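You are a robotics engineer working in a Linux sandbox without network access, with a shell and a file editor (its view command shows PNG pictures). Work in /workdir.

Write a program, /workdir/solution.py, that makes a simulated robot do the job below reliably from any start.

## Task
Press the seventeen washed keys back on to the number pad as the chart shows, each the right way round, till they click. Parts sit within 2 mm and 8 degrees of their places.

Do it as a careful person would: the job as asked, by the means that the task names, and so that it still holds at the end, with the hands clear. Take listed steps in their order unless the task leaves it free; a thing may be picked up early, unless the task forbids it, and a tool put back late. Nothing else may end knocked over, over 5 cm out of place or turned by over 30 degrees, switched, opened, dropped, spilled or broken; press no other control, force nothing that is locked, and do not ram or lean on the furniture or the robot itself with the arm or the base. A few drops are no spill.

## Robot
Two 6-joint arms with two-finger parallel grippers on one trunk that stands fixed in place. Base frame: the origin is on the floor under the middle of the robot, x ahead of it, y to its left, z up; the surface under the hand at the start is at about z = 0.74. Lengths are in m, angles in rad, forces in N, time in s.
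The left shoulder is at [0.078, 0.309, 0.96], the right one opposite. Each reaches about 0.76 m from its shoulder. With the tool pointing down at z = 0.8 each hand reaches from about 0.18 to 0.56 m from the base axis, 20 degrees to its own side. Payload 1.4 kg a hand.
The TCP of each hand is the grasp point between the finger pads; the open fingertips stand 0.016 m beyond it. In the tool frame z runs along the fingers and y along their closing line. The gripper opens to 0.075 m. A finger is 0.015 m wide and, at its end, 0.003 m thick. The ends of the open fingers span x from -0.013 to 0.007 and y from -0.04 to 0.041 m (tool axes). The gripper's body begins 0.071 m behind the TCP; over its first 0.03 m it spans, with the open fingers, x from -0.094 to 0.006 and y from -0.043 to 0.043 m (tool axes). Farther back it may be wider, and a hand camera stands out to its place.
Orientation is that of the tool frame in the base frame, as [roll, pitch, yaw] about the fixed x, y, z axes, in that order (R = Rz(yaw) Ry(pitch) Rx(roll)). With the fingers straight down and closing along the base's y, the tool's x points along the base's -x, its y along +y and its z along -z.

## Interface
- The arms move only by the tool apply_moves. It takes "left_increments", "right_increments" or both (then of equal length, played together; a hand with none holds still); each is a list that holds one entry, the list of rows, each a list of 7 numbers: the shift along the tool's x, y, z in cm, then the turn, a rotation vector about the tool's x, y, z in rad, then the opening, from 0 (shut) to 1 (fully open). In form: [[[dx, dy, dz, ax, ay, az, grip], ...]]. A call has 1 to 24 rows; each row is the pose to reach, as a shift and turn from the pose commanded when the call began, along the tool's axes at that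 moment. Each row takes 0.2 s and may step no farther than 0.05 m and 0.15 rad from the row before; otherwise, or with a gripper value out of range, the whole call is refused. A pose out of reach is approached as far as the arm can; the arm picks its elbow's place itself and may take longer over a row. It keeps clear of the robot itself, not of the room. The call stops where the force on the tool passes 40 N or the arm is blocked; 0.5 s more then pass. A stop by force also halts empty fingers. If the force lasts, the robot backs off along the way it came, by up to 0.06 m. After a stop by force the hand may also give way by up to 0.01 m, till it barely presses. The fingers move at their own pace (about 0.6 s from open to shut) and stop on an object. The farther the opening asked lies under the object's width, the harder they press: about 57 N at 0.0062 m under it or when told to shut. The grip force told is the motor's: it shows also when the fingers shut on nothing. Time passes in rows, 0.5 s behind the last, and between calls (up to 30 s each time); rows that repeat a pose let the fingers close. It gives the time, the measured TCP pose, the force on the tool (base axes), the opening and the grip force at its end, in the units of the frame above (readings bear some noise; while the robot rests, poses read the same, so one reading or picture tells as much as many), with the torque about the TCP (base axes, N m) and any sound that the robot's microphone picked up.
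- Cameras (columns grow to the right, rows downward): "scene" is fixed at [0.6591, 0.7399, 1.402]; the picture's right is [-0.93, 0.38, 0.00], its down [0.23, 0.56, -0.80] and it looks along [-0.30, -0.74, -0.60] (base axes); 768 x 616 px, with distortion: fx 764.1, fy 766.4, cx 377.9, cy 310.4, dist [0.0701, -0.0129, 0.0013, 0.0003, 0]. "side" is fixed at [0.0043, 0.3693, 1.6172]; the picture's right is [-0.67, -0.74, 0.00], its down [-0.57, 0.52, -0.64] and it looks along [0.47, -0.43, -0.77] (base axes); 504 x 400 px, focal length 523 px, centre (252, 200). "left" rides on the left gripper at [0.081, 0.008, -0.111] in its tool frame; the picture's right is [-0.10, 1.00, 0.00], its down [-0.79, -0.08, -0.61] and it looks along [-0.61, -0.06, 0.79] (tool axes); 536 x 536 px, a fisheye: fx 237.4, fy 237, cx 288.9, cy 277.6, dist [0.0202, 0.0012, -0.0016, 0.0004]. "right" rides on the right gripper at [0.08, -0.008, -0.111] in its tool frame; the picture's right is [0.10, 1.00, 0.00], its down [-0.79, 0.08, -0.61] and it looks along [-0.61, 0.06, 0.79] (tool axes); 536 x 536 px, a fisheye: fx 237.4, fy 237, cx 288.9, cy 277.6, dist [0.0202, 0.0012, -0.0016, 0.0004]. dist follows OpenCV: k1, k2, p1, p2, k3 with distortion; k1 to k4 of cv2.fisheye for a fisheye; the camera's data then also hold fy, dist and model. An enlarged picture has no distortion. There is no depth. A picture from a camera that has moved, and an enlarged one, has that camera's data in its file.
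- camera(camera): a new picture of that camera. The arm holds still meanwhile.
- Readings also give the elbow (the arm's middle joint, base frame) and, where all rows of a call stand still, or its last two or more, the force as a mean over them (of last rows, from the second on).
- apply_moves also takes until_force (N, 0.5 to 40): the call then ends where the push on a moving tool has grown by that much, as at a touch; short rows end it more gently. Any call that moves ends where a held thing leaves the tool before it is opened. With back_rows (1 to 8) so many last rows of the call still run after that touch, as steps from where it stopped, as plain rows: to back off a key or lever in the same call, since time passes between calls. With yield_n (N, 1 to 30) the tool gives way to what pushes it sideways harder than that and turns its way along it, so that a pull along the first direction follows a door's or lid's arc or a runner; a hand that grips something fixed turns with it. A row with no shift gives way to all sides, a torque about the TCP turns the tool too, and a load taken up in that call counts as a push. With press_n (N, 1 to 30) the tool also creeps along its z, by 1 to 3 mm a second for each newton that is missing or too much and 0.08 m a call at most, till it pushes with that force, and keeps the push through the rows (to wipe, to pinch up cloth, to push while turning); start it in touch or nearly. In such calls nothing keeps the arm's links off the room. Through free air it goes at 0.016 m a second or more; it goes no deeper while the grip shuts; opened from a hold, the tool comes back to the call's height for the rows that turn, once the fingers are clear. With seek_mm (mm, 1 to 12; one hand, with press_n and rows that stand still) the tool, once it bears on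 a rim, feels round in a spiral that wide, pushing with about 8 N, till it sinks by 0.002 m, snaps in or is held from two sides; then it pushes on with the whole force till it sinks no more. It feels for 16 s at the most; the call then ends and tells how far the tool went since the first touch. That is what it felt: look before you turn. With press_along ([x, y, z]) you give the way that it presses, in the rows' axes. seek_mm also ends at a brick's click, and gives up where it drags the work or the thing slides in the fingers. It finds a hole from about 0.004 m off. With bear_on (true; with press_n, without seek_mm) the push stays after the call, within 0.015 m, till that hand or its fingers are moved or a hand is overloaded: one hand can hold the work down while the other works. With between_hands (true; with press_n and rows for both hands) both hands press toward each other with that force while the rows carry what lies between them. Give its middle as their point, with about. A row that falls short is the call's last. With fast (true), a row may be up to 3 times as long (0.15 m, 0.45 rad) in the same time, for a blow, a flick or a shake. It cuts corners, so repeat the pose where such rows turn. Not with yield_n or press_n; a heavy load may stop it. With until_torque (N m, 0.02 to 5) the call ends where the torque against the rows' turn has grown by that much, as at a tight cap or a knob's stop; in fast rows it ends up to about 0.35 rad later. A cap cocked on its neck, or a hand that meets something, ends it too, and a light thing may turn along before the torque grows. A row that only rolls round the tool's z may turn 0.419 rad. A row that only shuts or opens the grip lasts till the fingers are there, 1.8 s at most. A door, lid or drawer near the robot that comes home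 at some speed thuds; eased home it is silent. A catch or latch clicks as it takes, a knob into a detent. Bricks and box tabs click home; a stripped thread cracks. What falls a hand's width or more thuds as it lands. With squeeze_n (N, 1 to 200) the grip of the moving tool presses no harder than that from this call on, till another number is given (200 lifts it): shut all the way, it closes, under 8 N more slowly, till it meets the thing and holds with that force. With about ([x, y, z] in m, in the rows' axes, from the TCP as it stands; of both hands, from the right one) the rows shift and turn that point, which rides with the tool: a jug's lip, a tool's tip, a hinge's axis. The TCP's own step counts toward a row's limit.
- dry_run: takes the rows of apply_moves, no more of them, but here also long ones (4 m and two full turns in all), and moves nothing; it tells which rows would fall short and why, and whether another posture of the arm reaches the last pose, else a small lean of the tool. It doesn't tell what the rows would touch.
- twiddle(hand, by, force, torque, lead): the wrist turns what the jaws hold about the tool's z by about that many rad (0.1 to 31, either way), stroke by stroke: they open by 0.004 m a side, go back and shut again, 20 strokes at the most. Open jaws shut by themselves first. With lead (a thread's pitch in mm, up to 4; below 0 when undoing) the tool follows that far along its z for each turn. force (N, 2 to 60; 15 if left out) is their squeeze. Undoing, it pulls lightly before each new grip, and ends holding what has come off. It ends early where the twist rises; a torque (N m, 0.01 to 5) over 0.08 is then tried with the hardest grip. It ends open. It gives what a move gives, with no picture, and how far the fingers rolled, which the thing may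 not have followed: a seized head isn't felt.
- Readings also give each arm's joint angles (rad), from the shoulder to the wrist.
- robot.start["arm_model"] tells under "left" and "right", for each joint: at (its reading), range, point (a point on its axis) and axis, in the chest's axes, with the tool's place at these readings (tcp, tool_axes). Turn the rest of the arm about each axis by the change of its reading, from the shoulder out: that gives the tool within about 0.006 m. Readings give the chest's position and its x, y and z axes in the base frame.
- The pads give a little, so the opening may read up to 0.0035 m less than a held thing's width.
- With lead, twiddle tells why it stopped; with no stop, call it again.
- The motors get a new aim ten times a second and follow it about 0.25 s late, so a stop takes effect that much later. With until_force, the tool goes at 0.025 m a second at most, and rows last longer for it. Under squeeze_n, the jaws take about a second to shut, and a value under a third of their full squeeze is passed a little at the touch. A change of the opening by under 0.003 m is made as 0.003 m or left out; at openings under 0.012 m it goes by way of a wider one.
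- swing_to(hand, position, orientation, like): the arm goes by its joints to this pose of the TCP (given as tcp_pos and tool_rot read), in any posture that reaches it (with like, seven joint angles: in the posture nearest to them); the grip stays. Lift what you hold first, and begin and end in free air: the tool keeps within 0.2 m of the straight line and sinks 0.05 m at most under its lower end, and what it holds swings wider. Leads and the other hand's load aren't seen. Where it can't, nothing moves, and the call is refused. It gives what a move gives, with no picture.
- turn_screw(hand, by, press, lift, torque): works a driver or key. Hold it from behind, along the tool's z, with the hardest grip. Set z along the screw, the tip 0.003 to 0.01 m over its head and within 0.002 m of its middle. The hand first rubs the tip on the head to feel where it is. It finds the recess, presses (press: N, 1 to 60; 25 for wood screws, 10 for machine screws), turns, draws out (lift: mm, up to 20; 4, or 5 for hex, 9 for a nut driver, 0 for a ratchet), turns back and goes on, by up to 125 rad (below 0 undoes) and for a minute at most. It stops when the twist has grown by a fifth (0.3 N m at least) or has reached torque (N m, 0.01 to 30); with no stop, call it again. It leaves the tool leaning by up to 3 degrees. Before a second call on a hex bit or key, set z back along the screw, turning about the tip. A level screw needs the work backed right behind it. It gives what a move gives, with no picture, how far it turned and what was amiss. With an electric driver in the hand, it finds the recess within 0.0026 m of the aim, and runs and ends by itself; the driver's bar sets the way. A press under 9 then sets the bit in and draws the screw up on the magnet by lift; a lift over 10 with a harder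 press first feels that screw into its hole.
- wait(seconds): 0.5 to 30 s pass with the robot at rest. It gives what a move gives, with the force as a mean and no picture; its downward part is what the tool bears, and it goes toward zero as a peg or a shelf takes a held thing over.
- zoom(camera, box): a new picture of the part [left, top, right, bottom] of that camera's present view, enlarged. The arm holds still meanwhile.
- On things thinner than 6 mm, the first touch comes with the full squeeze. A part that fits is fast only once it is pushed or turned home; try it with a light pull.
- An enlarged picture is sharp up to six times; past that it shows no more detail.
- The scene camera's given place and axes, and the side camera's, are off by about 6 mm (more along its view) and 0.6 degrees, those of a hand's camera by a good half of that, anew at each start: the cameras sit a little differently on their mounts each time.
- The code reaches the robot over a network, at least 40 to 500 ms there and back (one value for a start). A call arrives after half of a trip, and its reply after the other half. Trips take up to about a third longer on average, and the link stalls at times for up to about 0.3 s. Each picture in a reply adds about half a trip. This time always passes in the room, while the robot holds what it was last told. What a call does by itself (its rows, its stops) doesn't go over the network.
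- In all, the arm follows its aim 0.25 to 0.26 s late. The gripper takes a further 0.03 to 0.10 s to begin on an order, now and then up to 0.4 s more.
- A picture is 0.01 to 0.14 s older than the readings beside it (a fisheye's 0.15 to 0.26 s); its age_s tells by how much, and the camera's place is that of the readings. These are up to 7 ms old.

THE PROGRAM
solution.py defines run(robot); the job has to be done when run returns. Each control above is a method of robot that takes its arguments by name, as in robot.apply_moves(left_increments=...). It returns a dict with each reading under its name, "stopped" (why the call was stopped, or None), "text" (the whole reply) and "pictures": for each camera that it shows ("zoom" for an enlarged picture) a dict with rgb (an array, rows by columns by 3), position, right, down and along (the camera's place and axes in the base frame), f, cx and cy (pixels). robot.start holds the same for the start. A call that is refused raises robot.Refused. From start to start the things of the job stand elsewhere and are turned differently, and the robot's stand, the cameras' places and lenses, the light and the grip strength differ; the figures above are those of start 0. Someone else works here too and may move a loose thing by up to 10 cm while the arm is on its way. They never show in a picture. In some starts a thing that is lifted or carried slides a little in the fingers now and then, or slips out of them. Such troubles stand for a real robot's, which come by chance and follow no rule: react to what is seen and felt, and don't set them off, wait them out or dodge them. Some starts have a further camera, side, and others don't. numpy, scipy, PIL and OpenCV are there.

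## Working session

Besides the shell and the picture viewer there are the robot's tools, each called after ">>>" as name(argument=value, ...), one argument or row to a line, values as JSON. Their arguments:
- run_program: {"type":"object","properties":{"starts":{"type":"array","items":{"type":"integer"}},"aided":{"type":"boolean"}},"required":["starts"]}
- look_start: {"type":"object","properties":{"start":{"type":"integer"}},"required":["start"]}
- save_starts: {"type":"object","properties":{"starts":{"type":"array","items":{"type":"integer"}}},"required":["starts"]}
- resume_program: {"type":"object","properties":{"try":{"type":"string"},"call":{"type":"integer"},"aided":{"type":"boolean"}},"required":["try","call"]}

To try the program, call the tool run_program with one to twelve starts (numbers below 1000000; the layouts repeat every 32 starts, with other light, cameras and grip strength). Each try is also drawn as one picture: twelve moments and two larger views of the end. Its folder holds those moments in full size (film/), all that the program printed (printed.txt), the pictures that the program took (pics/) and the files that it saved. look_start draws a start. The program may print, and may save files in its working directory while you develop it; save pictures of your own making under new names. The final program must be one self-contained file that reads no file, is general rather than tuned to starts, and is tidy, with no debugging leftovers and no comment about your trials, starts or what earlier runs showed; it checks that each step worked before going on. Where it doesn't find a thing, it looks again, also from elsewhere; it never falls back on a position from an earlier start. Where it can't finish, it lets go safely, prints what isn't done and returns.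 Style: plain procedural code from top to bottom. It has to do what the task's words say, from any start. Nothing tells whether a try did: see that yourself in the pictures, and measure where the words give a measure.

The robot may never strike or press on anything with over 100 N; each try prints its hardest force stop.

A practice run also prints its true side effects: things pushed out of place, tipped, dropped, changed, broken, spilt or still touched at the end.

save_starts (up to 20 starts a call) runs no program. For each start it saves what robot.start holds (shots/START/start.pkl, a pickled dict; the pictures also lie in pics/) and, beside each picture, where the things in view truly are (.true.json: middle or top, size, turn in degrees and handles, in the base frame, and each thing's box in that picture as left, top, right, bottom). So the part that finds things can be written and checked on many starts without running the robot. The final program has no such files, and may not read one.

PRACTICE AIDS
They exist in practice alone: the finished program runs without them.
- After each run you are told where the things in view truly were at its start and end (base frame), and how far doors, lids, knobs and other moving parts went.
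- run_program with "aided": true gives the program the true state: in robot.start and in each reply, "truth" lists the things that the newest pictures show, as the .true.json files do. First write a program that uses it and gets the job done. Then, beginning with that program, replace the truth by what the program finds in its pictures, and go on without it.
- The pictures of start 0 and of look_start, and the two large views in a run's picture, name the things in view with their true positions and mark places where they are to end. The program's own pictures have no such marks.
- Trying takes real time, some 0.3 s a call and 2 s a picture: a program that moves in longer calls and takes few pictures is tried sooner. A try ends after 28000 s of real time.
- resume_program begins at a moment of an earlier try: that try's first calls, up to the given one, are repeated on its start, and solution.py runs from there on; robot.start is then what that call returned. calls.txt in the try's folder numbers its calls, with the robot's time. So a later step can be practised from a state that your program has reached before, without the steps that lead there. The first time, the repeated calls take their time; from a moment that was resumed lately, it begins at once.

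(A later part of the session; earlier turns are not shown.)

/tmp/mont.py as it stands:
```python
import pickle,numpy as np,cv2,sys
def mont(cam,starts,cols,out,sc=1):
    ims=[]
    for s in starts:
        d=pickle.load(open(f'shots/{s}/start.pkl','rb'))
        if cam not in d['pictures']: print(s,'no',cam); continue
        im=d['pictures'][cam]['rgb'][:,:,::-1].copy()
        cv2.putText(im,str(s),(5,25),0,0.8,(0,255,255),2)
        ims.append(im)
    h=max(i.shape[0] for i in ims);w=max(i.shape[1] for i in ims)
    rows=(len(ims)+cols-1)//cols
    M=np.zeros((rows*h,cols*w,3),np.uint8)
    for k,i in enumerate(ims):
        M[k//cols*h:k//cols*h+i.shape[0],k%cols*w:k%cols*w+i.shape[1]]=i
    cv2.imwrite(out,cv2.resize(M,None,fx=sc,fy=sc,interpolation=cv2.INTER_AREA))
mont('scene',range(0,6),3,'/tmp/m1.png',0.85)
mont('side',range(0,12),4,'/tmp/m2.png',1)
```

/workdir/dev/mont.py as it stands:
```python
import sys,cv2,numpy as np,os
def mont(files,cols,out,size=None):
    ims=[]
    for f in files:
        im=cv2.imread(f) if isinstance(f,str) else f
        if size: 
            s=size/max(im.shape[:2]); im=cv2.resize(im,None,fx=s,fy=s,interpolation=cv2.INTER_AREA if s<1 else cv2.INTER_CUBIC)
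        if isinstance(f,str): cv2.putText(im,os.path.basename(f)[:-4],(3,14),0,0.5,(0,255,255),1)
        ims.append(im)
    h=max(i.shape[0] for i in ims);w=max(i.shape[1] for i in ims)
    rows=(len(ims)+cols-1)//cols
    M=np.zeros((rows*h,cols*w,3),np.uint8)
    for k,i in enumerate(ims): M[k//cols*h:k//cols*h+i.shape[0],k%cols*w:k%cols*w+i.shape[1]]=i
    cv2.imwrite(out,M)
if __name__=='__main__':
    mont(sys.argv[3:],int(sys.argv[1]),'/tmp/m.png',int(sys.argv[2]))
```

```bash
cd /workdir && cat src/50_plan* src/60_search*
```

```text
# ---------------------------------------------------------------- choosing grips and ways

CRUISE_Z = BENCH_Z + 0.085
# Height of the fingertips over the bench: in a grip that fits between the keys on the pad, and in a firm one.
SHALLOW, DEEP = 9.9 * MM, 4.2 * MM
SEATING_LEANS = np.array([15, 20, 25, 30, 35, 40, 43]) * DEG
ALL_LEANS = np.array([-32, -15, 5, 20, 32, 38, 43, 48]) * DEG
# The greatest strain at which a key is taken straight to its seat.
EASY = 3.2
MAP_STEP = 0.005
MAP_CELLS = np.stack(np.meshgrid(np.arange(0.1, 0.9, MAP_STEP), np.arange(-0.7, 0.7, MAP_STEP), BENCH_Z), -1)[:, :, 0]


def over_pad(job, points, margin):
    return np.all(np.abs(placed(inverse(job["pad"]), points)[..., :2]) < PAD_BOX[:2] + margin, axis=-1)


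def on_map(image, points):
    return sample(image, (points - MAP_CELLS[0, 0])[:, :2] / MAP_STEP)


def known_keys(job):
    return {name: seat_of(job, name) for name in job["seated"]} | job["loose"]


def heights_under(job, points, name):
    """How high things stand under these points, but for the named key.

    Where no bare bench has been seen, something is taken to rise steeply, except on the robot's own side.
    """
    heights = 1.5 * on_map(job["unseen"], points) * (points[:, 0] > 0.3)
    heights[over_pad(job, points, 25 * MM)] = 5 * MM
    heights[over_pad(job, points, 3 * MM)] = STEM_TOP
    for other, pose in known_keys(job).items():
        near = np.flatnonzero(np.linalg.norm((points - pose[:3, 3])[:, :2], axis=1) < 0.035)
        if other != name and len(near):
            body = body_of(other, pose)
            outline = cv2.convexHull(body[:, :2].astype(np.float32))
            for index in near:
                if cv2.pointPolygonTest(outline, points[index, :2].tolist(), True) > -3 * MM:
                    heights[index] = max(heights[index], body[:, 2].max() + 1 * MM - BENCH_Z)
    return BENCH_Z + heights


def width_in_grip(name, grip):
    return np.ptp(key_corners(size_of(name)) @ grip[:3, 1])


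def strain(arm, tool):
    """How awkward this pose of the tool is; an arm near full stretch, or folded tight, is unsteady."""
    angles = joints_for(arm, tool, margin=0.1)
    if angles is None:
        return np.inf
    lean = np.arcsin(-tool[2, 0])
    return 12 * max(1.35 - angles[2], angles[2] - 2.15, 0) ** 2 + 10 * (lean - 20 * DEG) ** 2


def strain_on_bench(job, arm, name, pose, grip):
    """The strain of holding the key at `pose`; endless if the hand has no room there, more if the view is barred."""
    tool = pose @ grip
    low, high = np.array(finger_pieces(width_in_grip(name, grip) + 10 * MM))[::2].reshape(2, 2, 4, 3).swapaxes(0, 1)
    fingers = np.linspace(low, high, 5).reshape(-1, 3)
    hand = placed(tool, np.vstack([fingers, low.reshape(-1, 3) * [1, 0.6, 1], HAND_POINTS]))
    if np.any(heights_under(job, hand, name) > np.maximum(hand[:, 2], BENCH_Z + 6 * MM)):
        return np.inf
    sight = np.linspace(middle_of(pose), placed(tool, arm["mount"][:3, 3]), 20)
    barred = np.max(heights_under(job, sight, name) - sight[:, 2])
    return strain(arm, tool) + max(barred, 0) / (3 * MM)


def grip_on(name, pose, heading, lean, height):
    """The tool's pose in the frame of a key on the bench, with the fingers' lowest corner at `height`."""
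    axes = tool_axes(heading, lean)
    ends = np.array([(x, 0, FINGER_SECTIONS[0][0]) for x in FINGER_SECTIONS[0][1:3]]) * MM @ axes.T
    tip = np.append(np.average(ends, axis=0, weights=[1, 9 if height == SHALLOW else 1])[:2], ends[:, 2].min())
    return inverse(pose) @ frame(axes, spot_under(name, pose) + UP * height - tip)


def headings_for(pose):
    """The headings in which the fingers close on two opposite sides of a key on the bench."""
    level = [axis for axis in pose[:3, :2].T if abs(axis[2]) < 0.4]
    return [np.arctan2(axis[1], axis[0]) + side * np.pi / 2 for axis in level for side in (-1, 1)]


def seating_plan(job, name, pose):
    """The easiest way to take the key from `pose` straight to its seat: strain, arm and grip."""
    plans = []
    for arm, lean in itertools.product(job["arms"], SEATING_LEANS if stands(pose) else []):
        grip = grip_on(name, pose, yaw_of(pose) + np.pi / 2, lean, SHALLOW)
        known = (name, arm["hand"], lean)
        if known not in job["seat strain"]:
            job["seat strain"][known] = strain(arm, seat_of(job, name) @ grip)
        plans.append((job["seat strain"][known], arm, grip))
    least = min((plan[0] for plan in plans), default=np.inf)
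    plans = [(2 * (cost - least) + strain_on_bench(job, arm, name, pose, grip), arm, grip)
             for cost, arm, grip in plans if cost < least + 1]
    return min(plans, key=lambda plan: plan[0], default=(np.inf, None, None))


def free_spots(job, name, middles):
    """Bare places where this key has not been set down before, a few near each of these points."""
    cells = MAP_CELLS[::4, ::4].reshape(-1, 3)
    bare = on_map(cv2.dilate(job["unseen"], np.ones((15, 15))), cells) == 0
    bare &= ~over_pad(job, cells, 35 * MM)
    for other in job["last seen"].keys() - job["seated"] - {name}:
        bare &= np.linalg.norm((cells - job["last seen"][other])[:, :2], axis=1) > 0.055
    for spot in job["set down"][name]:
        bare &= np.linalg.norm(cells - spot, axis=1) > 0.025
    cells = cells[bare]
    nearest = [np.linalg.norm(cells[:, :2] - middle, axis=1).argsort() for middle in middles]
    return [cell for order in nearest for cell in cells[order[:12:4]]]


def firm_grips(job, name, pose):
    """Ways to take a firm hold of a key on the bench: strain, arm and grip.

    Where a square grip on its middle is hard, they include grips on its near end, askew or with the hand banked.
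    """
    odd_grips = itertools.product((0, 1), range(-4, 5), range(-2, 3))
    takes = []
    for oddness, short, askew, bank in sorted((2 * odd[0] + odd[1] ** 2 + 3 * odd[2] ** 2, *odd) for odd in odd_grips):
        if takes and takes[0][0] < oddness + 2:
            break
        for arm, square, lean in itertools.product(job["arms"], headings_for(pose), ALL_LEANS):
            heading = square + askew * 11 * DEG
            ahead = rotation(UP * heading)[:, 0]
            pinch = pose @ grip_on(name, pose, heading, lean, DEEP) @ frame(origin=PINCH)
            shift = -4 * MM * short * ahead + max(2 * MM * short, 1.3 * MM * abs(bank)) * UP
            grip = inverse(pose) @ nudged(pinch, np.append(shift, bank * 10 * DEG * ahead)) @ frame(origin=-PINCH)
            takes.append((strain_on_bench(job, arm, name, pose, grip) + oddness, arm, grip))
        takes = sorted((take for take in takes if take[0] < np.inf), key=lambda take: take[0])
    return takes


def squared(grip):
    """The grip that comes of this one when the shutting fingers have turned the key square between them."""
    held = inverse(grip)
    across = max(np.vstack([held[:3, :2].T, -held[:3, :2].T]), key=lambda axis: axis[1])
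    axes = Rotation.align_vectors([[0, 1, 0]], [across])[0].as_matrix() @ held[:3, :3]
    return inverse(frame(axes, middle_of(held) * [1, 0, 1] - middle_of(frame(axes))))


def relay_plan(job, name, takes):
    """A way to set a standing key down where it is easy to seat from: arm, grip and the key's new pose, or None."""
    best, plan = np.inf, None
    spots = free_spots(job, name, [(0.38, y) for y in (0, 0.1, -0.1, 0.22, -0.22)])
    for turn in np.array([0, 30, -30, 60, -60, 90, -90, 130, -130]) * DEG:
        for spot in spots:
            goal = frame(rotation(UP * (yaw_of(job["pad"]) + turn)), spot)
            onward = seating_plan(job, name, goal)[0]
            easy = onward < EASY and seating_plan(job, name, shifted(goal, [-8 * MM, 0, 0]))[0] < EASY
            onward = 2 * onward if easy else 40 + 20 * abs(turn) + 50 * abs(spot[1])
            for cost, arm, grip in takes:
                if onward + cost < best:
                    total = onward + cost + strain_on_bench(job, arm, name, goal, squared(grip))
                    if total < best:
                        best, plan = total, (arm, grip, goal)
        if best < 20 and turn <= 0:
            break
    dbg("  relay cost %.1f" % best)
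    return plan


def trouble_to_right(job, name, pose):
    """Nothing if a key on its side at `pose` can be taken with a lean that leaves room to turn it up.

    Otherwise the more, the farther its top faces away from the robot.
    """
    facing = np.arctan2(pose[1, 2], pose[0, 2])
    grips = [grip_on(name, pose, facing + np.pi, ALL_LEANS[-2], DEEP), grip_on(name, pose, facing, ALL_LEANS[0], DEEP)]
    ready = any(strain_on_bench(job, arm, name, pose, grip) < 10 for arm in job["arms"] for grip in grips)
    return 0 if ready else 25 + 10 * np.cos(facing)


def righting_plan(job, name, takes):
    """A way to turn a fallen key up, or on toward that, by the hand's lean: arm, grip and new pose, or None."""
    plans = []
    spots = free_spots(job, name, [(x, side * y) for x, y in [(0.33, 0.27), (0.36, 0.15), (0.44, 0.2)] for side in (-1, 1)])
    for cost, arm, grip in takes[:16]:
        in_hand = squared(grip)[:3, :3].T
        for spot, swing, lean in itertools.product(spots, (0, 0.8, -0.8, 1.6, -1.6), ALL_LEANS):
            if spot[1] * arm["foot"][1] > 0:
                goal = resting(size_of(name), tool_axes(bearing(arm, spot) + swing, lean) @ in_hand, spot)
                left = 30 * tilt_of(goal) if stands(goal) else 60 + 200 * abs(tilt_of(goal) - FALLEN_TILTS[0, 0])
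                plans.append((cost + left + abs(swing), arm, grip, goal))
    best, plan = np.inf, None
    for cost, arm, grip, goal in sorted(plans, key=lambda plan: plan[0]):
        if cost < best and strain_on_bench(job, arm, name, goal, grip) < 12:
            cost += 0 if stands(goal) else trouble_to_right(job, name, goal)
            if cost < best:
                best, plan = cost, (arm, grip, goal)
    return plan


def scooping_plan(job, name, pose):
    """A way to take a key whose pose is only roughly known, as low as the things round it allow: arm and grip."""
    plans = []
    turns = np.arange(0, 360, 15) * DEG
    for arm, turn, lean, height in itertools.product(job["arms"], turns, SEATING_LEANS[::2], (3, 7, 10, 13.5)):
        if np.cos(yaw_of(pose) + turn - bearing(arm, pose[:3, 3])) > -0.2:
            grip = grip_on(name, pose, yaw_of(pose) + turn, lean, height * MM)
            askew = np.sin(2 * turn) ** 2 * (2 if size_of(name) == (1, 1) else 20)
            plans.append((strain_on_bench(job, arm, name, pose, grip) + height + askew, arm, grip))
    cost, arm, grip = min(plans, key=lambda plan: plan[0])
    return (arm, grip) if cost < np.inf else None


def travel(job, arm, goal, gap=None):
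    """Bring the tool to `goal` over the top of the pad and the keys, and round what stands behind the pad."""
    for other in job["arms"]:
        if other is not arm and not other["parked"]:
            park(job, other)
    arm["parked"] = False
    return cruise(job, arm, goal, gap)


def cruise(job, arm, goal, gap):
    start, end = tool_now(arm), joints_near(arm, goal)
    if np.linalg.norm(twist_between(start, goal) * [1, 1, 0, 0.1, 0.1, 0.1]) < 0.015:
        return go(arm, goal, gap=gap)
    out, back = (shifted(pose, UP * max(CRUISE_Z - pose[2, 3], 0)) for pose in (start, goal))
    farthest = job["pad"][0, 3] + 0.07
    near_out, near_back = (shifted(pose, [min(farthest - pose[0, 3], 0), 0, 0]) for pose in (out, back))
    halfway = frame(true_tool(arm, (joints_now(arm) + end) / 2)[0][:3, :3], (near_out + near_back)[:3, 3] / 2)
    way = [start, out, near_out] + [halfway] * int(abs(end - joints_now(arm))[5] > 1.5) + [near_back, back, goal]
    return go(arm, *(pose for last, pose in zip(way, way[1:]) if not np.allclose(last, pose)), gap=gap)


def park(job, arm):
    aside = np.array([0.25, np.sign(arm["foot"][1]) * 0.13, 0])
    arm["parked"] = cruise(job, arm, frame(tool_axes(0, 0), [*(arm["foot"] + aside)[:2], BENCH_Z + 0.22]), None)


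def view_from(job, arm, point, distance, radius, swing=0.0, least_lean=15):
    """Move the camera to face `point` clear of the fingers and take a picture of it, or None if it cannot."""
    heading = bearing(arm, point) + swing
    for lean in np.arange(least_lean, 46, 10) * DEG:
        axes = tool_axes(heading, lean)
        sight = rotation([0, -5 * DEG, 0]) @ (UP * distance)
        tool = frame(axes, point - axes @ (arm["mount"][:3, 3] + sight))
        safe = tool[0, 3] < job["pad"][0, 3] + 0.12 and tool[2, 3] > CRUISE_Z
        if safe and joints_for(arm, tool, margin=0.2) is not None and travel(job, arm, tool, FULL_GAP):
            return look(arm, point, radius)
    return None


def nearer_arm(job, point):
    return min(job["arms"], key=lambda arm: np.linalg.norm(arm["foot"] - point))

# ---------------------------------------------------------------- finding the pad and the keys

def search_points(near, offset=0.0):
    """Points that cover the bench within the arms' reach, the nearest first."""
    points = np.array([(x, y + offset, BENCH_Z) for x in (0.31, 0.48, 0.65) for y in np.arange(-0.5, 0.51, 0.2)])
    return points[np.linalg.norm(points - near, axis=1).argsort()]


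def find_pad(job):
    """Look for the bare stems. Returns the arm that saw them."""
    ahead = job["pad"][:3, 3]
    for point in [ahead, *search_points(ahead)]:
        arm = nearer_arm(job, point)
        view = view_from(job, arm, point, 0.33, 0.14)
        spots = [] if view is None else stem_spots(view)[0]
        if len(spots) >= 4:
            view = view_from(job, arm, point_under(view, np.median(spots, axis=0), BENCH_Z + STEM_Z), 0.22, 0.09)
            pad = None if view is None else read_pad(view)
            if pad is not None:
                job["pad"] = pad
                return arm
    return None


def calibrate(job, arm):
    """Learn the arm's errors from several views of the pad. Tells whether it could."""
    middle = job["pad"][:3, 3] + UP * STEM_Z
    good = 0
    for distance, swing in [(0.26, 0), (0.18, 0.6), (0.18, -0.6), (0.22, 0), (0.3, 0.3), (0.3, -0.3)]:
        view = view_from(job, arm, middle, distance, 0.07 if good else 0.11, swing)
        seen = 0 if view is None else fit_arm_to_pad(job, arm, view, 0.03 if good else 0.07).sum()
        dbg("  cal", arm["hand"], NPIC[0], seen, arm["error"][OFFSET] / MM, arm["error"][BASE] / MM)
        good += seen >= 12
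        if good == 3:
            return True
    return False


def centre_world(job, arm):
    """Move the pad's place by what the first sight of it was off, so that the arm's base is where it is told to be."""
    level = arm["error"][BASE] * [1, 1, 0, 0, 0, 1]
    foot = frame(origin=arm["foot"])
    job["pad"] = foot @ inverse(nudged(foot, level)) @ job["pad"]
    arm["error"][BASE] -= level


def find_fingertips(job, arm):
    """Learn how the camera sits on the hand, with the bench as the fingers' background."""
    views = []
    for heading in np.array([0, 20, -20, 35, -35]) * DEG:
        axes = tool_axes(heading, 0)
        if travel(job, arm, frame(axes, [*(arm["foot"] - 0.27 * axes[:, 0])[:2], CRUISE_Z]), FULL_GAP):
            views.append(look_at_fingers(arm))
            if len(views) > 1 and sight_fingertips(arm, views):
                dbg("  mount", arm["hand"], NPIC[0], arm["error"][MOUNT] / MM)
                return True
    return False


def map_bench(job, view, things):
    """Note where the view shows bare bench, and how far each other place lies from any such."""
    bench = ((things == 0) & (view["space"] > 2)).astype(np.uint8)
    job["bench"] |= sample(bench, pixels_of(view, MAP_CELLS))
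    roomy = cv2.morphologyEx(job["bench"], cv2.MORPH_OPEN, np.ones((2, 2)))
    without_keys = cv2.morphologyEx(roomy, cv2.MORPH_CLOSE, np.ones((9, 9)))
    job["unseen"] = cv2.distanceTransform(1 - without_keys, cv2.DIST_L2, 3) * MAP_STEP


def holder_of(job):
    corners = np.array(list(itertools.product([-1, 1], [-1, 1], [0, 1])))
    return [placed(job["pad"], corners * box) for box in HOLDER_BOXES]


def room_of_keys(keys):
    """The bodies of these keys, each a little enlarged."""
    return [1.25 * body_of(name, pose) - 0.25 * middle_of(pose) for name, pose in keys.items()]


def survey(job, point, swing, fallen):
    """Look at the bench round `point` and read every key there that is not known yet, or may be the `fallen` one."""
    arm = nearer_arm(job, point)
    view = view_from(job, arm, point, 0.31, 0.135, swing)
    if view is None:
        return
    things = not_bench(view)
    map_bench(job, view, things)
    known = holder_of(job) + room_of_keys(known_keys(job))
    spots, areas = spots_in(view, things > hide(view, known)["hidden"], BENCH_Z + KEY_HEIGHT / 2)
    keep("survey", view, spots=spots, areas=areas)
    for centre in point_under(view, spots[(areas > 150) & (areas < 1600)], BENCH_Z + KEY_HEIGHT / 2):
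        if all(np.linalg.norm(middle_of(pose) - centre) > 14 * MM for pose in job["loose"].values()):
            close_up = look(arm, centre, 0.03)
            name, pose = read_key(close_up, centre) or (fallen, None)
            if pose is None and fallen and fallen not in job["loose"]:
                pose = read_fallen_key(hide(close_up, known), centre, size_of(fallen))
            if pose is not None and not (name in job["seated"] and over_pad(job, pose[:3, 3], 0.03)):
                note_key(job, name, pose)


def note_key(job, name, pose):
    """Remember a key on the bench. One that looks the same after a turn is read in the way that needs least turning."""
    if stands(pose):
        step = SAME_AFTER.get(name, 4) * np.pi / 2
        facing = job["yaw"].get(name, (yaw_of(job["pad"]) + np.arctan2(-pose[0, 3], pose[1, 3])) / 2)
        job["yaw"][name] = yaw_of(pose) + step * round((facing - yaw_of(pose)) / step)
        pose = frame(rotation(UP * job["yaw"][name]), pose[:3, 3])
    job["loose"][name] = pose
    job["last seen"][name] = pose[:3, 3]
    for state in ("seated", "pressed", "clicked"):
        job[state].discard(name)


def search(job, names, near):
    """Survey the bench, outward from `near` and then from other sides, until these keys are found."""
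    views = [(near * [1, 1, 0] + UP * BENCH_Z, 0.0)]
    for offset, swing in [(0.0, 0.0), (0.07, 0.5), (-0.07, -0.5)]:
        views += [(point, swing) for point in search_points(near, offset)]
    for point, swing in views:
        missing = [name for name in names if name not in known_keys(job)]
        if not missing:
            break
        survey(job, point, swing, missing[0] if len(missing) == 1 else None)


def changes_on_pad(job, before, now):
    """The patches of the pad and the bench round it that differ between two like views, the largest first.

    Each is given by its pixels in the view `now`.
    """
    steps = np.arange(-100, 100, 0.5) * MM
    grid = placed(job["pad"], np.stack(np.meshgrid(steps, steps, STEM_TOP), -1)[:, :, 0])
    views = [(view, pixels_of(view, grid)) for view in (before, now)]
    old, new = (np.log(cv2.GaussianBlur(sample(view["rgb"], pixels), (0, 0), 2) + 25) for view, pixels in views)
    likeness = cv2.matchTemplate(new[54:-54, 94:-94], old[60:-60, 100:-100], cv2.TM_CCOEFF_NORMED)
    old = np.roll(old, np.subtract(cv2.minMaxLoc(likeness)[3], 6), axis=(1, 0))
    shown = np.all([sample(view["space"], pixels) > 4 for view, pixels in views], axis=0)
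    new -= np.median((new - old)[shown], axis=0)
    near = np.ones((5, 5))
    change = np.max([np.maximum(one - cv2.dilate(other, near), cv2.erode(other, near) - one)
                     for one, other in [(old, new), (new, old)]], axis=(0, 3))
    mask = ((change > 0.12) & shown).astype(np.uint8)
    for operation, width in [(cv2.MORPH_OPEN, 3), (cv2.MORPH_CLOSE, 19), (cv2.MORPH_OPEN, 7)]:
        mask = cv2.morphologyEx(mask, operation, cv2.getStructuringElement(cv2.MORPH_ELLIPSE, (width, width)))
    cv2.imwrite("change%d.png" % NPIC[0], np.hstack([np.exp(old)[..., ::-1], np.exp(new)[..., ::-1], np.dstack([change * 600, change * 600, mask * 200])]).clip(0, 255).astype(np.uint8))  # dbg
    count, patches = cv2.connectedComponents(mask)
    patches = sorted((views[1][1][patches == label] for label in range(1, count)), key=len, reverse=True)
    return [patch for patch in patches if 900 < len(patch) < 9000]


def rough_pose(job, name, view, patch, sunk):
    """An upright pose on top of what lies under the key that shows as this patch and has `sunk` in between it."""
    outline = cv2.convexHull(point_under(view, patch, BENCH_Z + STEM_TOP)[:, :2].astype(np.float32))
    middle, (length, width), angle = cv2.minAreaRect(outline / np.float32(MM))
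    wide, high = size_of(name)
    axes = rotation(UP * (angle + 90 * ((length > width) != (wide > high))) * DEG)
    pixel = pixels_of(view, np.append(np.multiply(middle, MM), BENCH_Z + STEM_TOP))
    for floor in BENCH_Z + np.array([SEAT_Z + KEY_HEIGHT, STEM_Z, 0]):
        centre = point_under(view, pixel, floor + 8 * MM - sunk)
        if heights_under(job, centre[None], name)[0] >= floor:
            break
    return frame(axes, [*centre[:2], floor])
```

```bash
cd /workdir && cat src/70_handle*; cat dev/rec.py dev/build.sh
```

```text
# ---------------------------------------------------------------- handling keys

SQUEEZE = 10
STEPS_PER_KEY = 24
FINE = np.array([1.0, 1.0, 0.35]) * MM
COARSE = np.array([2.0, 2.5, 1.4]) * MM
# A key whose legend is seen farther than this from its place is not home.
PROUD = 0.5 * MM


def keys_in_front(job, view, name, pose):
    """Bodies of the other keys that are nearer to the camera than this one."""
    eye = view["camera"][:3, 3]
    return [body_of(other, place) for other, place in known_keys(job).items()
            if other != name and np.linalg.norm(place[:3, 3] - eye) < np.linalg.norm(pose[:3, 3] - eye) - 5 * MM]


def poses_around(view, pose, reach):
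    """`pose`, shifted across the line of sight in steps out to `reach`."""
    steps = np.linspace(-reach, reach, 2 * round(reach / (2 * MM)) + 1)
    return [shifted(pose, view["camera"][:3, :2] @ shift) for shift in itertools.product(steps, steps)]


def see_loose_key(job, arm, name, reach):
    """Bring the pose of a key on the bench up to date from a new picture. Tells whether it was seen."""
    pose = job["loose"][name]
    view = look(arm, middle_of(pose), 0.022 + reach)
    view = hide(view, keys_in_front(job, view, name, pose))
    found = track_key(view, name, [pose], STANDING, reach) if stands(pose) else None
    if found is None:
        found = track_key(view, name, poses_around(view, pose, reach), STANDING, 2 * MM)
    if found is not None:
        note_key(job, name, sight_bench(arm, name, found))
    dbg("   see", name, NPIC[0], np.round(DUMP[-1]["quality"], 2).tolist(), found is None or (tw(twist_between(pose, found)), "z %.1f" % (spot_under(name, found)[2] / MM)))
    return found is not None


def holds(arm):
    return arm["gap"] > 9 * MM


def held_pose(arm):
    return tool_now(arm) @ arm["held"]


def see_held_key(job, arm, name, view, spread=HELD, swing=36):
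    """Bring the key's pose in the hand up to date; it may have swung by so many degrees. Tells whether it was seen."""
    pose, pinch = held_pose(arm), tool_now(arm) @ frame(origin=PINCH)
    view = hide(view, keys_in_front(job, view, name, pose))
    found = track_key(view, name, [pose], spread, 3 * MM)
    if found is None or np.abs(twist_between(pose, found) / spread).max() > 4:
        turns = [frame(rotation([0, turn * DEG, 0])) for turn in range(-swing, swing + 1, 12)]
        guesses = [near for turn in turns for near in poses_around(view, pinch @ turn @ inverse(pinch) @ pose, 2 * MM)]
        found = track_key(view, name, guesses, SLID, 4 * MM)
        dbg("   (wide)")
    if found is not None:
        arm["held"] = inverse(tool_now(arm)) @ found
    dbg("   held", NPIC[0], np.round(DUMP[-1]["quality"], 2).tolist(), found is None or tw(twist_between(np.eye(4), inverse(pose) @ found)), arm["gap"], placed(inverse(arm["held"]), PINCH) / MM)
    return found is not None


def fit_to_seat(arm, grip):
    """Whether the key sits in the hand nearly as `grip` meant it to, so that it can be pressed without tipping."""
    actual = inverse(arm["held"])
    miss = placed(actual, PINCH) - placed(grip, PINCH)
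    turn = np.linalg.norm(twist_between(grip, actual)[3:])
    return np.linalg.norm(miss[:2]) < 2.5 * MM and -0.7 * MM < miss[2] < 1.9 * MM and turn < 7 * DEG


def pick(job, arm, name, grip, tolerance):
    """Take the key with this grip and lift it. Tells whether it is in the hand.

    `tolerance` is how far the fingers may be off: along the key, across it and in height.
    """
    if not travel(job, arm, shifted(job["loose"][name] @ grip, UP * 0.028), width_in_grip(name, grip) + 10 * MM):
        return False
    if not see_loose_key(job, arm, name, 18 * MM):
        del job["loose"][name]
        return False
    tool = job["loose"][name] @ grip
    if not go(arm, shifted(tool, UP * 0.016), shifted(tool, UP * 1 * MM), stride=0.005):
        lift(arm, 0.02)
        return False
    gauge = np.array([np.cross(tool[:3, 1], UP), tool[:3, 1], UP]) / tolerance[:, None]
    for _ in range(5):
        seen = see_loose_key(job, arm, name, 4 * MM)
        if trim(arm, PINCH, placed(job["loose"][name] @ grip, PINCH), gauge) or not seen:
            break
    arm["held"] = inverse(squared(inverse(job["loose"].pop(name)) @ tool_now(arm)))
    set_gap(arm, 0, squeeze_n=SQUEEZE)
    lift(arm, 0.024)
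    return holds(arm)


def inspect_grip(job, arm, name, swing=36):
    return see_held_key(job, arm, name, look(arm, middle_of(held_pose(arm)), 0.027), SLID, swing)


def put_down(job, arm, name, goal):
    """Set the held key down on the bench at `goal` and lift the hand off it."""
    tool = goal @ inverse(arm["held"])
    arrived = any(holds(arm) and travel(job, arm, shifted(tool, UP * 0.015)) for _ in range(3))
    if arrived and go(arm, shifted(tool, UP * 0.005), stride=0.004):
        lower(arm, arm["held"][:3, 3], goal[2, 3] + 1 * MM)
    job["last seen"][name] = held_pose(arm)[:3, 3]
    job["set down"][name].append(spot_under(name, goal))
    if holds(arm) and tilt_of(goal) < 5 * DEG:
        job["yaw"][name] = yaw_of(goal)
        note_key(job, name, held_pose(arm))
    send(arm, [joints_now(arm) + lead_for(arm, 0)] * 3, arm["gap"] + 10 * MM)
    lift(arm, 0.02)


def sight_seat(job, arm, name, reach, in_hand=()):
    """Look at the pad round this key's seat. Returns the view, or None if the pad can't be made out in it."""
    seat = seat_of(job, name)
    inward = (job["pad"][:3, 3] - seat[:3, 3]) * [0.3, 0.3, 0]
    view = look(arm, (placed(tool_now(arm), PINCH) + seat[:3, 3]) / 2 + inward, 0.042)
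    return view if sight_pad(job, arm, hide(view, in_hand), reach) else None


def see_key_over_pad(job, arm, name, reach=6 * MM):
    """Look at the held key and the pad together. Returns the key's place from its seat, or None if it can't tell."""
    job["last seen"][name] = held_pose(arm)[:3, 3]
    view = sight_seat(job, arm, name, reach, [body_of(name, held_pose(arm))]) if holds(arm) else None
    if view is None or not see_held_key(job, arm, name, view):
        return None
    dbg("   over", NPIC[0], tw(twist_between(np.eye(4), inverse(seat_of(job, name)) @ held_pose(arm))))
    return placed(inverse(seat_of(job, name)), held_pose(arm)[:3, 3])


def crowded_sides(job, name):
    """The directions, along the pad's axes, in which seated keys border on this key's seat."""
    sides = set()
    for other in job["seated"]:
        apart = np.array([CHART[other][1] - CHART[name][1], CHART[name][0] - CHART[other][0]])
        between = np.abs(apart) - np.add(size_of(name), size_of(other)) / 2
        if between.max() == 0 and between.min() < 0:
            sides.add((*np.sign(apart) * (between == 0), 0))
    return sides


def find_stem(job, arm, name, grip):
    """Bring the held key down until the stem is in its socket. Tells whether it is."""
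    approach = UP * 6.5 * MM - 1.7 * MM * np.sum(list(crowded_sides(job, name)), axis=0)
    for offset in np.array([0, 0, 1, -1]) * MM:
        if not fit_to_seat(arm, grip):
            return False
        go(arm, seat_of(job, name) @ frame(origin=approach) @ inverse(arm["held"]), stride=0.003)
        for _ in range(4):
            if see_key_over_pad(job, arm, name) is None or not fit_to_seat(arm, grip):
                return False
            target = placed(seat_of(job, name, STEM_TOP), [0, offset, -0.7 * MM])
            if line_up(arm, arm["held"][:3, 3], target, 0.45 * MM):
                break
        lower(arm, arm["held"][:3, 3], seat_of(job, name)[2, 3] + 1 * MM)
        miss = see_key_over_pad(job, arm, name)
        if clicked(arm) or miss is not None and miss[2] < 2.2 * MM and np.linalg.norm(miss[:2]) < 2 * MM:
            return True
        lift(arm, 0.01)
    return False


def let_go_on_pad(arm):
    """Open the fingers just clear of the seated key, so that they don't press on its neighbours, and lift."""
    width = arm["gap"]
    for more in (3.2 * MM, 4 * MM):
        set_gap(arm, width + more)
        if arm["gap"] > width + 1.5 * MM:
            break
    z0 = tool_now(arm)[2, 3]  # dbg
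    lift(arm, 0.016)
    dbg("   open", width, arm["gap"], "rose %.1f" % ((tool_now(arm)[2, 3] - z0) / MM))


def legend_offset(job, view, name):
    """How far from its place the legend of a seated key is seen; endless if it isn't."""
    score, point, pixel = legend_mark(view, name, seat_of(job, name), 3 * MM)
    point = placed(seat_of(job, name), point)
    return np.linalg.norm(pixel - pixels_of(view, point)) / pixels_per_metre(view, point) if score > 0.7 else np.inf


def view_of_pad(job, arm, radius, swing=0.0):
    return view_from(job, arm, placed(job["pad"], UP * STEM_TOP), 0.2, radius, swing, least_lean=35)


def check_pad(job, arm):
    """Look at the whole pad. A key on its stem counts as seated, but not as clicked if it stands proud."""
    offsets = {}
    for swing in (0, 0.5, -0.5):
        view = view_of_pad(job, arm, 0.068, swing)
        if view is not None and sight_pad(job, arm, view, 12 * MM) >= 8:
            offsets = {name: min(legend_offset(job, view, name), offsets.get(name, np.inf))
                       for name in CHART if name not in job["loose"]}
            dbg("   check", NPIC[0], {name: round(float(offset / MM), 2) for name, offset in offsets.items() if offset > 0.2 * MM})
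            if all(offsets[name] < PROUD for name in job["seated"]):
                break
    may_be_covered = len(known_keys(job)) < len(CHART)
    judged = {name for name, offset in offsets.items() if offset < np.inf or not may_be_covered}
    job["seated"] = (job["seated"] - judged) | {name for name in judged if offsets[name] < 2.5 * MM}
    job["clicked"] = (job["clicked"] - judged) | {name for name in judged & job["pressed"] if offsets[name] < PROUD}


def remember_pad(job, arm):
    """Keep a picture of the pad while the places of all keys are known, to find one by that may fall on it later."""
    view = view_of_pad(job, arm, 0.1) if len(known_keys(job)) == len(CHART) else None
    if view:
        job["pad before"] = (arm, hide(view, room_of_keys(job["loose"])), set(job["seated"]))


def clear_pad(job, name):
    """Look for a lost key on and against the pad, and move it to the bench. Tells whether it was there."""
    viewer, before, seated_before = job["pad before"]
    for sunk in np.array([0, 5, 9]) * MM:
        check_pad(job, viewer)
        view = None if name in job["seated"] else view_of_pad(job, viewer, 0.1)
        others = room_of_keys({other: pose for other, pose in known_keys(job).items() if other not in seated_before})
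        patches = changes_on_pad(job, before, hide(view, others)) if view else []
        poses = [rough_pose(job, name, view, patch, sunk) for patch in patches]
        pose = next((pose for pose in poses if over_pad(job, pose[:3, 3], 22 * MM)), None)
        plan = None if pose is None else scooping_plan(job, name, pose)
        dbg("  CHANGE", NPIC[0], [len(patch) for patch in patches], pose is None or placed(inverse(job["pad"]), pose[:3, 3]) / MM, plan and (plan[0]["hand"], placed(plan[1], PINCH) / MM))
        if plan is None:
            return name in job["seated"]
        if scoop(job, name, pose, *plan, sunk):
            return True
    return False


def scoop(job, name, pose, arm, grip, sunk):
    """Take a key that lies about at `pose`, or `sunk` under it, to the bench. Tells whether it was in the hand."""
    tool = pose @ grip
    if not travel(job, arm, shifted(tool, UP * 0.03), width_in_grip(name, grip) + 13 * MM):
        return False
    view = look(arm, (pose[:3, 3] + job["pad"][:3, 3]) / 2, 0.06)
    sight_pad(job, arm, hide(view, room_of_keys({name: pose})), 10 * MM)
    go(arm, shifted(tool, UP * 0.02), shifted(tool, UP * 3 * MM), stride=0.004)
    trim(arm, PINCH, placed(tool, PINCH), np.diag([0.4, 0.4, 1.2]) / MM)
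    if sunk and pose[2, 3] > BENCH_Z:
        lower(arm, PINCH, placed(tool, PINCH)[2] + 3 * MM - sunk)
    arm["held"] = inverse(squared(grip))
    set_gap(arm, 0, squeeze_n=SQUEEZE)
    lift(arm, 0.024 + sunk)
    look(arm, placed(tool_now(arm), PINCH), 0.05)  # dbg
    dbg("  SCOOP", NPIC[0], arm["gap"])
    if not holds(arm):
        return False
    set_aside(job, arm, name, squared(grip), pose)
    job["loose"].pop(name, None)
    return True


def find_again(job, name):
    """Look for a lost key where it was last seen, then on the pad, then all over the bench."""
    for _ in range(3):
        near = job["last seen"].get(name, job["pad"][:3, 3]) * [1, 1, 0] + UP * BENCH_Z
        if not over_pad(job, near, 0):
            survey(job, near, 0.0, name)
        if name in known_keys(job) or not (job["pad before"] and clear_pad(job, name)):
            break
    search(job, [name], near)


def press_home(job, name):
    """Press a key that is on its stem with the shut fingertips."""
    seat, top = seat_of(job, name), UP * (KEY_HEIGHT + 1 * MM)
    tools = [seat @ frame(axes, top - axes @ PINCH) for axes in (tool_axes(np.pi / 2, lean) for lean in SEATING_LEANS)]
    arm, tool = min(itertools.product(job["arms"], tools), key=lambda choice: strain(*choice))
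    if travel(job, arm, shifted(tool, UP * 0.016), 0) and sight_seat(job, arm, name, 10 * MM):
        go(arm, shifted(tool, UP * 5 * MM), stride=0.003)
        line_up(arm, PINCH, placed(seat_of(job, name), top), 0.8 * MM)
        arm["heard"] = ""
        lower(arm, PINCH, placed(seat, top)[2])
        bear_down(arm, PINCH, (16, 24, 32))
        lift(arm, 0.016)
        job["pressed"].add(name)
    check_pad(job, arm)


def seat_key(job, arm, name, grip):
    """Carry the held key to its stem and press it home. Tells whether it was left there."""
    arm["heard"] = ""
    arrived = travel(job, arm, shifted(seat_of(job, name) @ inverse(arm["held"]), UP * 0.022))
    job["last seen"][name] = held_pose(arm)[:3, 3]
    if not arrived or see_key_over_pad(job, arm, name, 12 * MM) is None or not find_stem(job, arm, name, grip):
        return False
    hemmed_in = crowded_sides(job, name) >= {(-1, 0, 0), (1, 0, 0)}
    if not hemmed_in:
        bear_down(arm, arm["held"][:3, 3], (15, 19))
    let_go_on_pad(arm)
    job["seated"].add(name)
    if clicked(arm):
        job["pressed"].add(name)
    return True


def set_aside(job, arm, name, grip, source):
    """Put a key that can't be seated from this grip down on the bench or, failing that, back at its `source`."""
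    if over_pad(job, tool_now(arm)[:3, 3], 0.02):
        lift(arm, 0.02)
    if holds(arm):
        inspect_grip(job, arm, name)
        plan = relay_plan(job, name, [(0, arm, inverse(arm["held"]))])
        if plan is None:
            arm["held"] = inverse(grip)
            plan = relay_plan(job, name, [(0, arm, grip)])
        put_down(job, arm, name, plan[2] if plan else source)


def relay_key(job, name):
    """Move a key on the bench to where it is easier to seat from, or stand it up. Tells whether a way was found."""
    pose = job["loose"][name]
    plan = (relay_plan if stands(pose) else righting_plan)(job, name, firm_grips(job, name, pose))
    if plan is None:
        dbg("  NO PLAN", name)
        for swing in (0.5, -0.5):
            survey(job, spot_under(name, pose), swing, None)
        del job["loose"][name]
        return False
    arm, grip, goal = plan
    dbg("  relay", name, arm["hand"], round(np.arcsin(-(pose @ grip)[2, 0]) / DEG), goal[:3, 3] / MM, "%.0f %.0f" % (yaw_of(goal) / DEG, tilt_of(goal) / DEG))
    if pick(job, arm, name, grip, COARSE):
        inspect_grip(job, arm, name, swing=0)
        put_down(job, arm, name, goal)
    return True


def clear_behind_pad(job):
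    """Bring forward the keys that lie behind the pad, while the hand's camera can still pass low over it."""
    for name in 2 * list(CHART):
        if name in job["loose"]:
            across, back, _ = placed(inverse(job["pad"]), job["loose"][name][:3, 3])
            if back > PAD_BOX[1] and abs(across) < 0.14:
                relay_key(job, name)
            if name not in job["loose"]:
                find_again(job, name)


def advance_key(job, name):
    """Do the next step for one key: find it, stand it up, move it to a better place, seat it or press it home.

    Tells whether there was a step to try.
    """
    if name in job["seated"]:
        dbg("PRESS", name)
        press_home(job, name)
        return True
    if name not in job["loose"]:
        find_again(job, name)
        return name in known_keys(job)
    pose = job["loose"][name]
    cost, arm, grip = seating_plan(job, name, pose)
    dbg("KEY", name, "cost %.1f" % cost, arm and (arm["hand"], round(np.arcsin(-grip[2, 0]) / DEG)), "t", job["arms"][0]["robot"].last["t"], "call", CALLS[0], middle_of(pose) / MM, "%.0f %.0f" % (yaw_of(pose) / DEG, tilt_of(pose) / DEG))
    if cost > EASY:
        return relay_key(job, name)
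    if pick(job, arm, name, grip, FINE):
        fit = inspect_grip(job, arm, name) and fit_to_seat(arm, grip)
        if not (fit and seat_key(job, arm, name, grip)):
            dbg("  SET ASIDE", name, arm["gap"])
            set_aside(job, arm, name, grip, pose)
        if fit:
            check_pad(job, arm)
            remember_pad(job, arm)
    return True


def next_key(job, steps_left):
    """A lost key if there is one, else the next in the chart's order, which fills the pad from its far row."""
    waiting = [name for name in CHART if name not in job["clicked"] and steps_left[name] > 0]
    return min(waiting, key=lambda name: name in known_keys(job), default=None)


def new_job(robot):
    return {
        "arms": [new_arm(robot, hand) for hand in ("right", "left")], "pad": frame(origin=[0.5, 0, BENCH_Z]),
        "bench": np.zeros(MAP_CELLS.shape[:2], np.uint8), "loose": {}, "last seen": {}, "yaw": {}, "seated": set(),
        "pressed": set(), "clicked": set(), "seat strain": {}, "pad before": None,
        "set down": {name: [] for name in CHART},
    }


def get_bearings(job):
    """Find the pad and calibrate both arms on it. Tells whether that worked."""
    first = find_pad(job)
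    if first is None or not calibrate(job, first):
        return False
    centre_world(job, first)
    second = next(arm for arm in job["arms"] if arm is not first)
    return find_fingertips(job, first) and calibrate(job, second) and find_fingertips(job, second)


def run(robot):
    job = new_job(robot)
    if get_bearings(job):
        dbg("PAD", job["pad"][:3, 3] / MM, yaw_of(job["pad"]) / DEG)
        search(job, CHART, job["pad"][:3, 3])
        keep("map", None, bench=job["bench"].copy(), unseen=job["unseen"], loose=dict(job["loose"]), pad=job["pad"], errors=[arm["error"] for arm in job["arms"]])
        check_pad(job, nearer_arm(job, job["pad"][:3, 3]))
        remember_pad(job, nearer_arm(job, job["pad"][:3, 3]))
        clear_behind_pad(job)
        steps_left = dict.fromkeys(CHART, STEPS_PER_KEY)
        while name := next_key(job, steps_left):
            steps_left[name] -= 1 if advance_key(job, name) else STEPS_PER_KEY // 3
    for arm in job["arms"]:
        park(job, arm)
    left = [name for name in CHART if name not in job["clicked"]]
    print("Not done: these keys are not home: " + ", ".join(left) if left else "All seventeen keys are home.")


import pickle as _pickle
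np.set_printoptions(precision=1, suppress=True, linewidth=200)
DUMP = []
_LOG = open('dbg.txt', 'w')
def dbg(*a): print(*a, file=_LOG, flush=True)
def tw(t): return np.r_[t[:3] / MM, t[3:] / DEG]
def keep(tag, view=None, **k):
    if view is not None:
        view = dict(view, rgb=None, space=None, hidden=np.packbits(view['hidden']), camera=view['camera'].copy(), n=NPIC[0])
    DUMP.append(dict(tag=tag, view=view, **k))
NPIC = [0]; CALLS = [0]; MAXCALLS = globals().get('MAXCALLS', 2200)
class Rec:
    def __init__(s, r): s.r = r; s.start = r.start; s.Refused = r.Refused
    def __getattr__(s, n):
        def f(**k):
            CALLS[0] += 1
            if CALLS[0] > MAXCALLS: raise SystemExit('call cap')
            out = getattr(s.r, n)(**k)
            if n in ('zoom', 'camera'): NPIC[0] += 1; DUMP.append(dict(tag='truth', view=None, n=NPIC[0], call=CALLS[0], truth=out.get('truth')))
            else:
                s.last = out
                for key, v in out.items():
                    if key not in s.start and 'mean force' not in key and 'allow a turn' not in key and key not in ('truth', 'stops so far') and not key.startswith('stopped') and v != 'snap': dbg('   >>', key, v)
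                if out['stopped']: dbg('   >> STOP', out['stopped'])
            return out
        return f
_send = send
SENDS = []
def send(arm, aims, gap=None, **o):
    import sys as _s
    a0, m0 = arm['aim'].copy(), arm['motors'].copy()
    r = _send(arm, aims, gap, **o)
    SENDS.append(dict(by=_s._getframe(1).f_code.co_name, hand=arm['hand'], a0=a0, m0=m0, aims=np.array(aims), m1=arm['motors'].copy(), lead=arm['lead'].copy(), tap=arm['tap'].copy(), call=CALLS[0], play=arm['error'][PLAY].copy(), t=arm['robot'].last['t'], force=arm['robot'].last[arm['hand'] + '_wrist_force'], whole=r))
    return r
_run = run
def run(robot):
    try: _run(Rec(robot))
    finally: _pickle.dump(DUMP, open('log.pkl', 'wb')); _pickle.dump(SENDS, open('sends.pkl', 'wb'))
cd /workdir && cat src/*.py dev/rec.py $1 > solution.py && python -c "compile(open('/workdir/solution.py').read(),'s','exec')"
```

```bash
cd /workdir && cat dev/show.py dev/mock.py dev/multi.py; grep -n "check\|KEY\|CHANGE\|SCOOP" runs/027_start128/dbg.txt | head -30; grep -c "inf" runs/02[4-7]*/dbg.txt | grep -v ":0" | head -60
```

```text
import sys,glob,pickle,json; sys.path.insert(0,'/workdir/dev')
from mont import mont
exec(''.join(open(f).read() for f in sorted(glob.glob('/workdir/src/*.py'))))
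np.set_printoptions(precision=1, suppress=True, linewidth=200)
def dbg(*a): print(*a)
def keep(*a,**k): pass
NPIC=[0]
def tw(t): return np.r_[t[:3] / MM, t[3:] / DEG]
def rundir(r): r=str(r).split('.'); return glob.glob('/workdir/runs/%03d_start%s'%(int(r[0]),r[1] if r[1:] else '*'))[0]
def picfile(r,n): return sorted((f for f in glob.glob(rundir(r)+'/pics/*.png') if f.endswith('zoom.png')),key=lambda f:int(f.split('/')[-1].split('_')[0]))[n-1]
def log(r): return pickle.load(open(rundir(r)+'/log.pkl','rb'))
def getview(r,e):
    v=dict(e['view']); v['rgb']=cv2.GaussianBlur(cv2.imread(picfile(r,v['n']))[:,:,::-1].astype(np.float32),(0,0),0.7)
    v['hidden']=np.unpackbits(v['hidden']).reshape(v['rgb'].shape[:2]); v['camera']=v['camera'].copy(); v['space']=clear_space(v['hidden']); return v
def draw(r,n,L):
    im=cv2.imread(picfile(r,n)); im=(255*(im/max(im.max(),1))**0.75).astype(np.uint8)
    for e in L:
        if e['view'] is not None and e['view']['n']==n and e.get('pose') is not None:
            h=cv2.convexHull((pixels_of(e['view'],placed(e['pose'],key_corners(e.get('size') or size_of(e['name']))))*16).astype(np.int32)); cv2.polylines(im,[h],True,(255,0,255),1,cv2.LINE_AA,4)
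        if e['tag']=='pad' and e['view']['n']==n:
            for p in e['pixels']: cv2.circle(im,tuple(int(x) for x in p),5,(0,255,255),1)
    cv2.putText(im,str(n),(5,28),0,1,(0,255,255),2); return im
if __name__=='__main__':
    r=sys.argv[1]
    try: L=log(r)
    except Exception: L=[]
    mont([draw(r,int(n),L) for n in sys.argv[4:]],int(sys.argv[2]),'/tmp/m.png',int(sys.argv[3]))
import sys,time,types; sys.path.insert(0,'/workdir/dev')
from show import *
import show
NAMES="Num / x - 7 8 9 + 4 5 6 1 2 3 Enter 0".split()
def mockjob(r):
    s=int(r.split('.')[1]); L=log(r)
    job=new_job(types.SimpleNamespace(start=pickle.load(open('/workdir/shots/%d/start.pkl'%(s%32),'rb'))))
    m=next(e for e in L if e['tag']=='map')
    job.update(bench=m['bench'],unseen=m['unseen'],loose=dict(m['loose']),pad=[e for e in L if e['tag']=='pad'][5]['pad'])
    for arm,err in zip(job['arms'],m.get('errors',[])): arm['error']=err
    return job
def scenejob(s):
    st=pickle.load(open('/workdir/shots/%d/start.pkl'%s,'rb'))
    job=new_job(types.SimpleNamespace(start=st)); p=st['pictures']['scene']
    K=np.array([[p['f'],0,p['cx']],[0,p.get('fy',p['f']),p['cy']],[0,0,1]])
    rgb=np.asarray(p['rgb'])
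    if 'dist' in p: rgb=cv2.undistort(rgb,K,np.array(p['dist']),None,np.array([[p['f'],0,p['cx']],[0,p['f'],p['cy']],[0,0,1]]))
    view=dict(rgb=rgb.astype(np.float32),f=p['f'],middle=np.array([p['cx'],p['cy']]),camera=frame(orthonormal([p['right'],p['down'],p['along']]),p['position']))
    view=hide(dict(view,hidden=np.zeros(rgb.shape[:2],np.uint8)),[])
    T=json.load(open('/workdir/shots/%d/pics/000_scene.true.json'%s))['things']
    P=np.array([t['centre'] for t in T],float); U=np.array([[(t['box'][0]+t['box'][2])/2,(t['box'][1]+t['box'][3])/2] for t in T],float)
    inv=inverse(view['camera']); 
    ok,r,t=cv2.solvePnP(P,U,K,np.array(p.get('dist',[0]*5),float),cv2.Rodrigues(inv[:3,:3])[0],inv[:3,3].copy().reshape(3,1),True)
    view['camera']=inverse(frame(rotation(r.ravel()),t.ravel()))
    return job,view,T
import sys; sys.path.insert(0,'/workdir/dev')
from show import *
Ls={}
def dr(a):
    r,n=a.split(':'); 
    if r not in Ls: Ls[r]=log(r)
    im=draw(r,int(n),Ls[r]); cv2.putText(im,r,(5,60),0,1,(0,255,255),2); return im
mont([dr(a) for a in sys.argv[3:]],int(sys.argv[1]),'/tmp/m.png',int(sys.argv[2]))
38:   check 60 {}
45:KEY Num cost 1.4 ('right', 35) t 295.0 call 131 [ 494.9 -249.8  746.9] -111 0
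64:   check 73 {'Num': inf}
65:   check 74 {'Num': inf}
66:   check 75 {'Num': inf}
67:   check 76 {'Num': inf}
68:  CHANGE 77 [4066] [-21.8  30.6  27.5] ('right', array([-0. ,  4.1,  3. ]))
71:  SCOOP 79 0.0008
72:   check 80 {'Num': inf}
73:  CHANGE 81 [4494] [-23.8  33.2  27.5] ('right', array([0. , 4.1, 3. ]))
75:  SCOOP 83 0.0175
84:   check 86 {'Num': inf}
85:  CHANGE 87 [] True None
96:KEY Num cost inf None t 465.8 call 219 [ 437.9 -188.1  740.2] 26 178
104:KEY Num cost inf None t 521.1 call 236 [ 400.9 -341.7  748.5] -50 105
110:   check 104 {'Num': inf}
111:  CHANGE 105 [1716] [ 32.6 -64.6   0.8] None
124:KEY Num cost 1.6 ('right', 35) t 661.7 call 293 [ 323.  -275.6  749.3] 4 0
142:   check 135 {'Num': inf}
143:   check 136 {'Num': inf}
144:   check 137 {'Num': 0.37}
149:   check 140 {'Num': inf}
150:   check 141 {'Num': inf}
151:   check 142 {}
152:KEY / cost 9.4 ('right', 40) t 775.9 call 349 [398.3 212.9 747.5] -80 0
161:KEY / cost 0.3 ('right', 30) t 825.3 call 370 [402.2  44.9 745.7] -76 0
294:KEY x cost inf ('right', 25) t 1726.7 call 787 [496.9 215.8 749. ] -91 0
303:KEY x cost 0.3 ('right', 30) t 1777.6 call 808 [404.8  48.7 746.2] -76 0
432:KEY - cost inf ('right', 25) t 2691.7 call 1231 [556.1 221.9 750. ] -61 0
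446:KEY - cost 0.3 ('right', 30) t 2790.8 call 1282 [391.3  42.1 746.4] -76 0
runs/024_start17/dbg.txt:14
runs/024_start18/dbg.txt:8
runs/024_start19/dbg.txt:3
runs/024_start20/dbg.txt:5
runs/024_start21/dbg.txt:37
runs/024_start22/dbg.txt:8
runs/024_start23/dbg.txt:19
runs/024_start24/dbg.txt:4
runs/024_start26/dbg.txt:4
runs/024_start29/dbg.txt:4
runs/024_start30/dbg.txt:2
runs/024_start76/dbg.txt:15
runs/025_start108/dbg.txt:38
runs/025_start25/dbg.txt:45
runs/025_start27/dbg.txt:47
runs/025_start28/dbg.txt:50
runs/025_start31/dbg.txt:75
runs/025_start32/dbg.txt:40
runs/025_start33/dbg.txt:43
runs/025_start34/dbg.txt:62
runs/025_start35/dbg.txt:104
runs/025_start36/dbg.txt:83
runs/025_start37/dbg.txt:157
runs/025_start38/dbg.txt:29
runs/026_start39/dbg.txt:17
runs/026_start40/dbg.txt:19
runs/026_start41/dbg.txt:13
runs/026_start42/dbg.txt:44
runs/026_start43/dbg.txt:14
runs/026_start45/dbg.txt:6
runs/026_start46/dbg.txt:10
runs/026_start47/dbg.txt:27
runs/026_start48/dbg.txt:19
runs/026_start67/dbg.txt:15
runs/026_start69/dbg.txt:16
runs/026_start70/dbg.txt:29
runs/027_start128/dbg.txt:15
runs/027_start129/dbg.txt:2
runs/027_start130/dbg.txt:8
runs/027_start131/dbg.txt:4
runs/027_start132/dbg.txt:4
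runs/027_start133/dbg.txt:3
runs/027_start134/dbg.txt:4
runs/027_start135/dbg.txt:3
runs/027_start136/dbg.txt:4
runs/027_start137/dbg.txt:4
runs/027_start138/dbg.txt:4
runs/027_start140/dbg.txt:8
```

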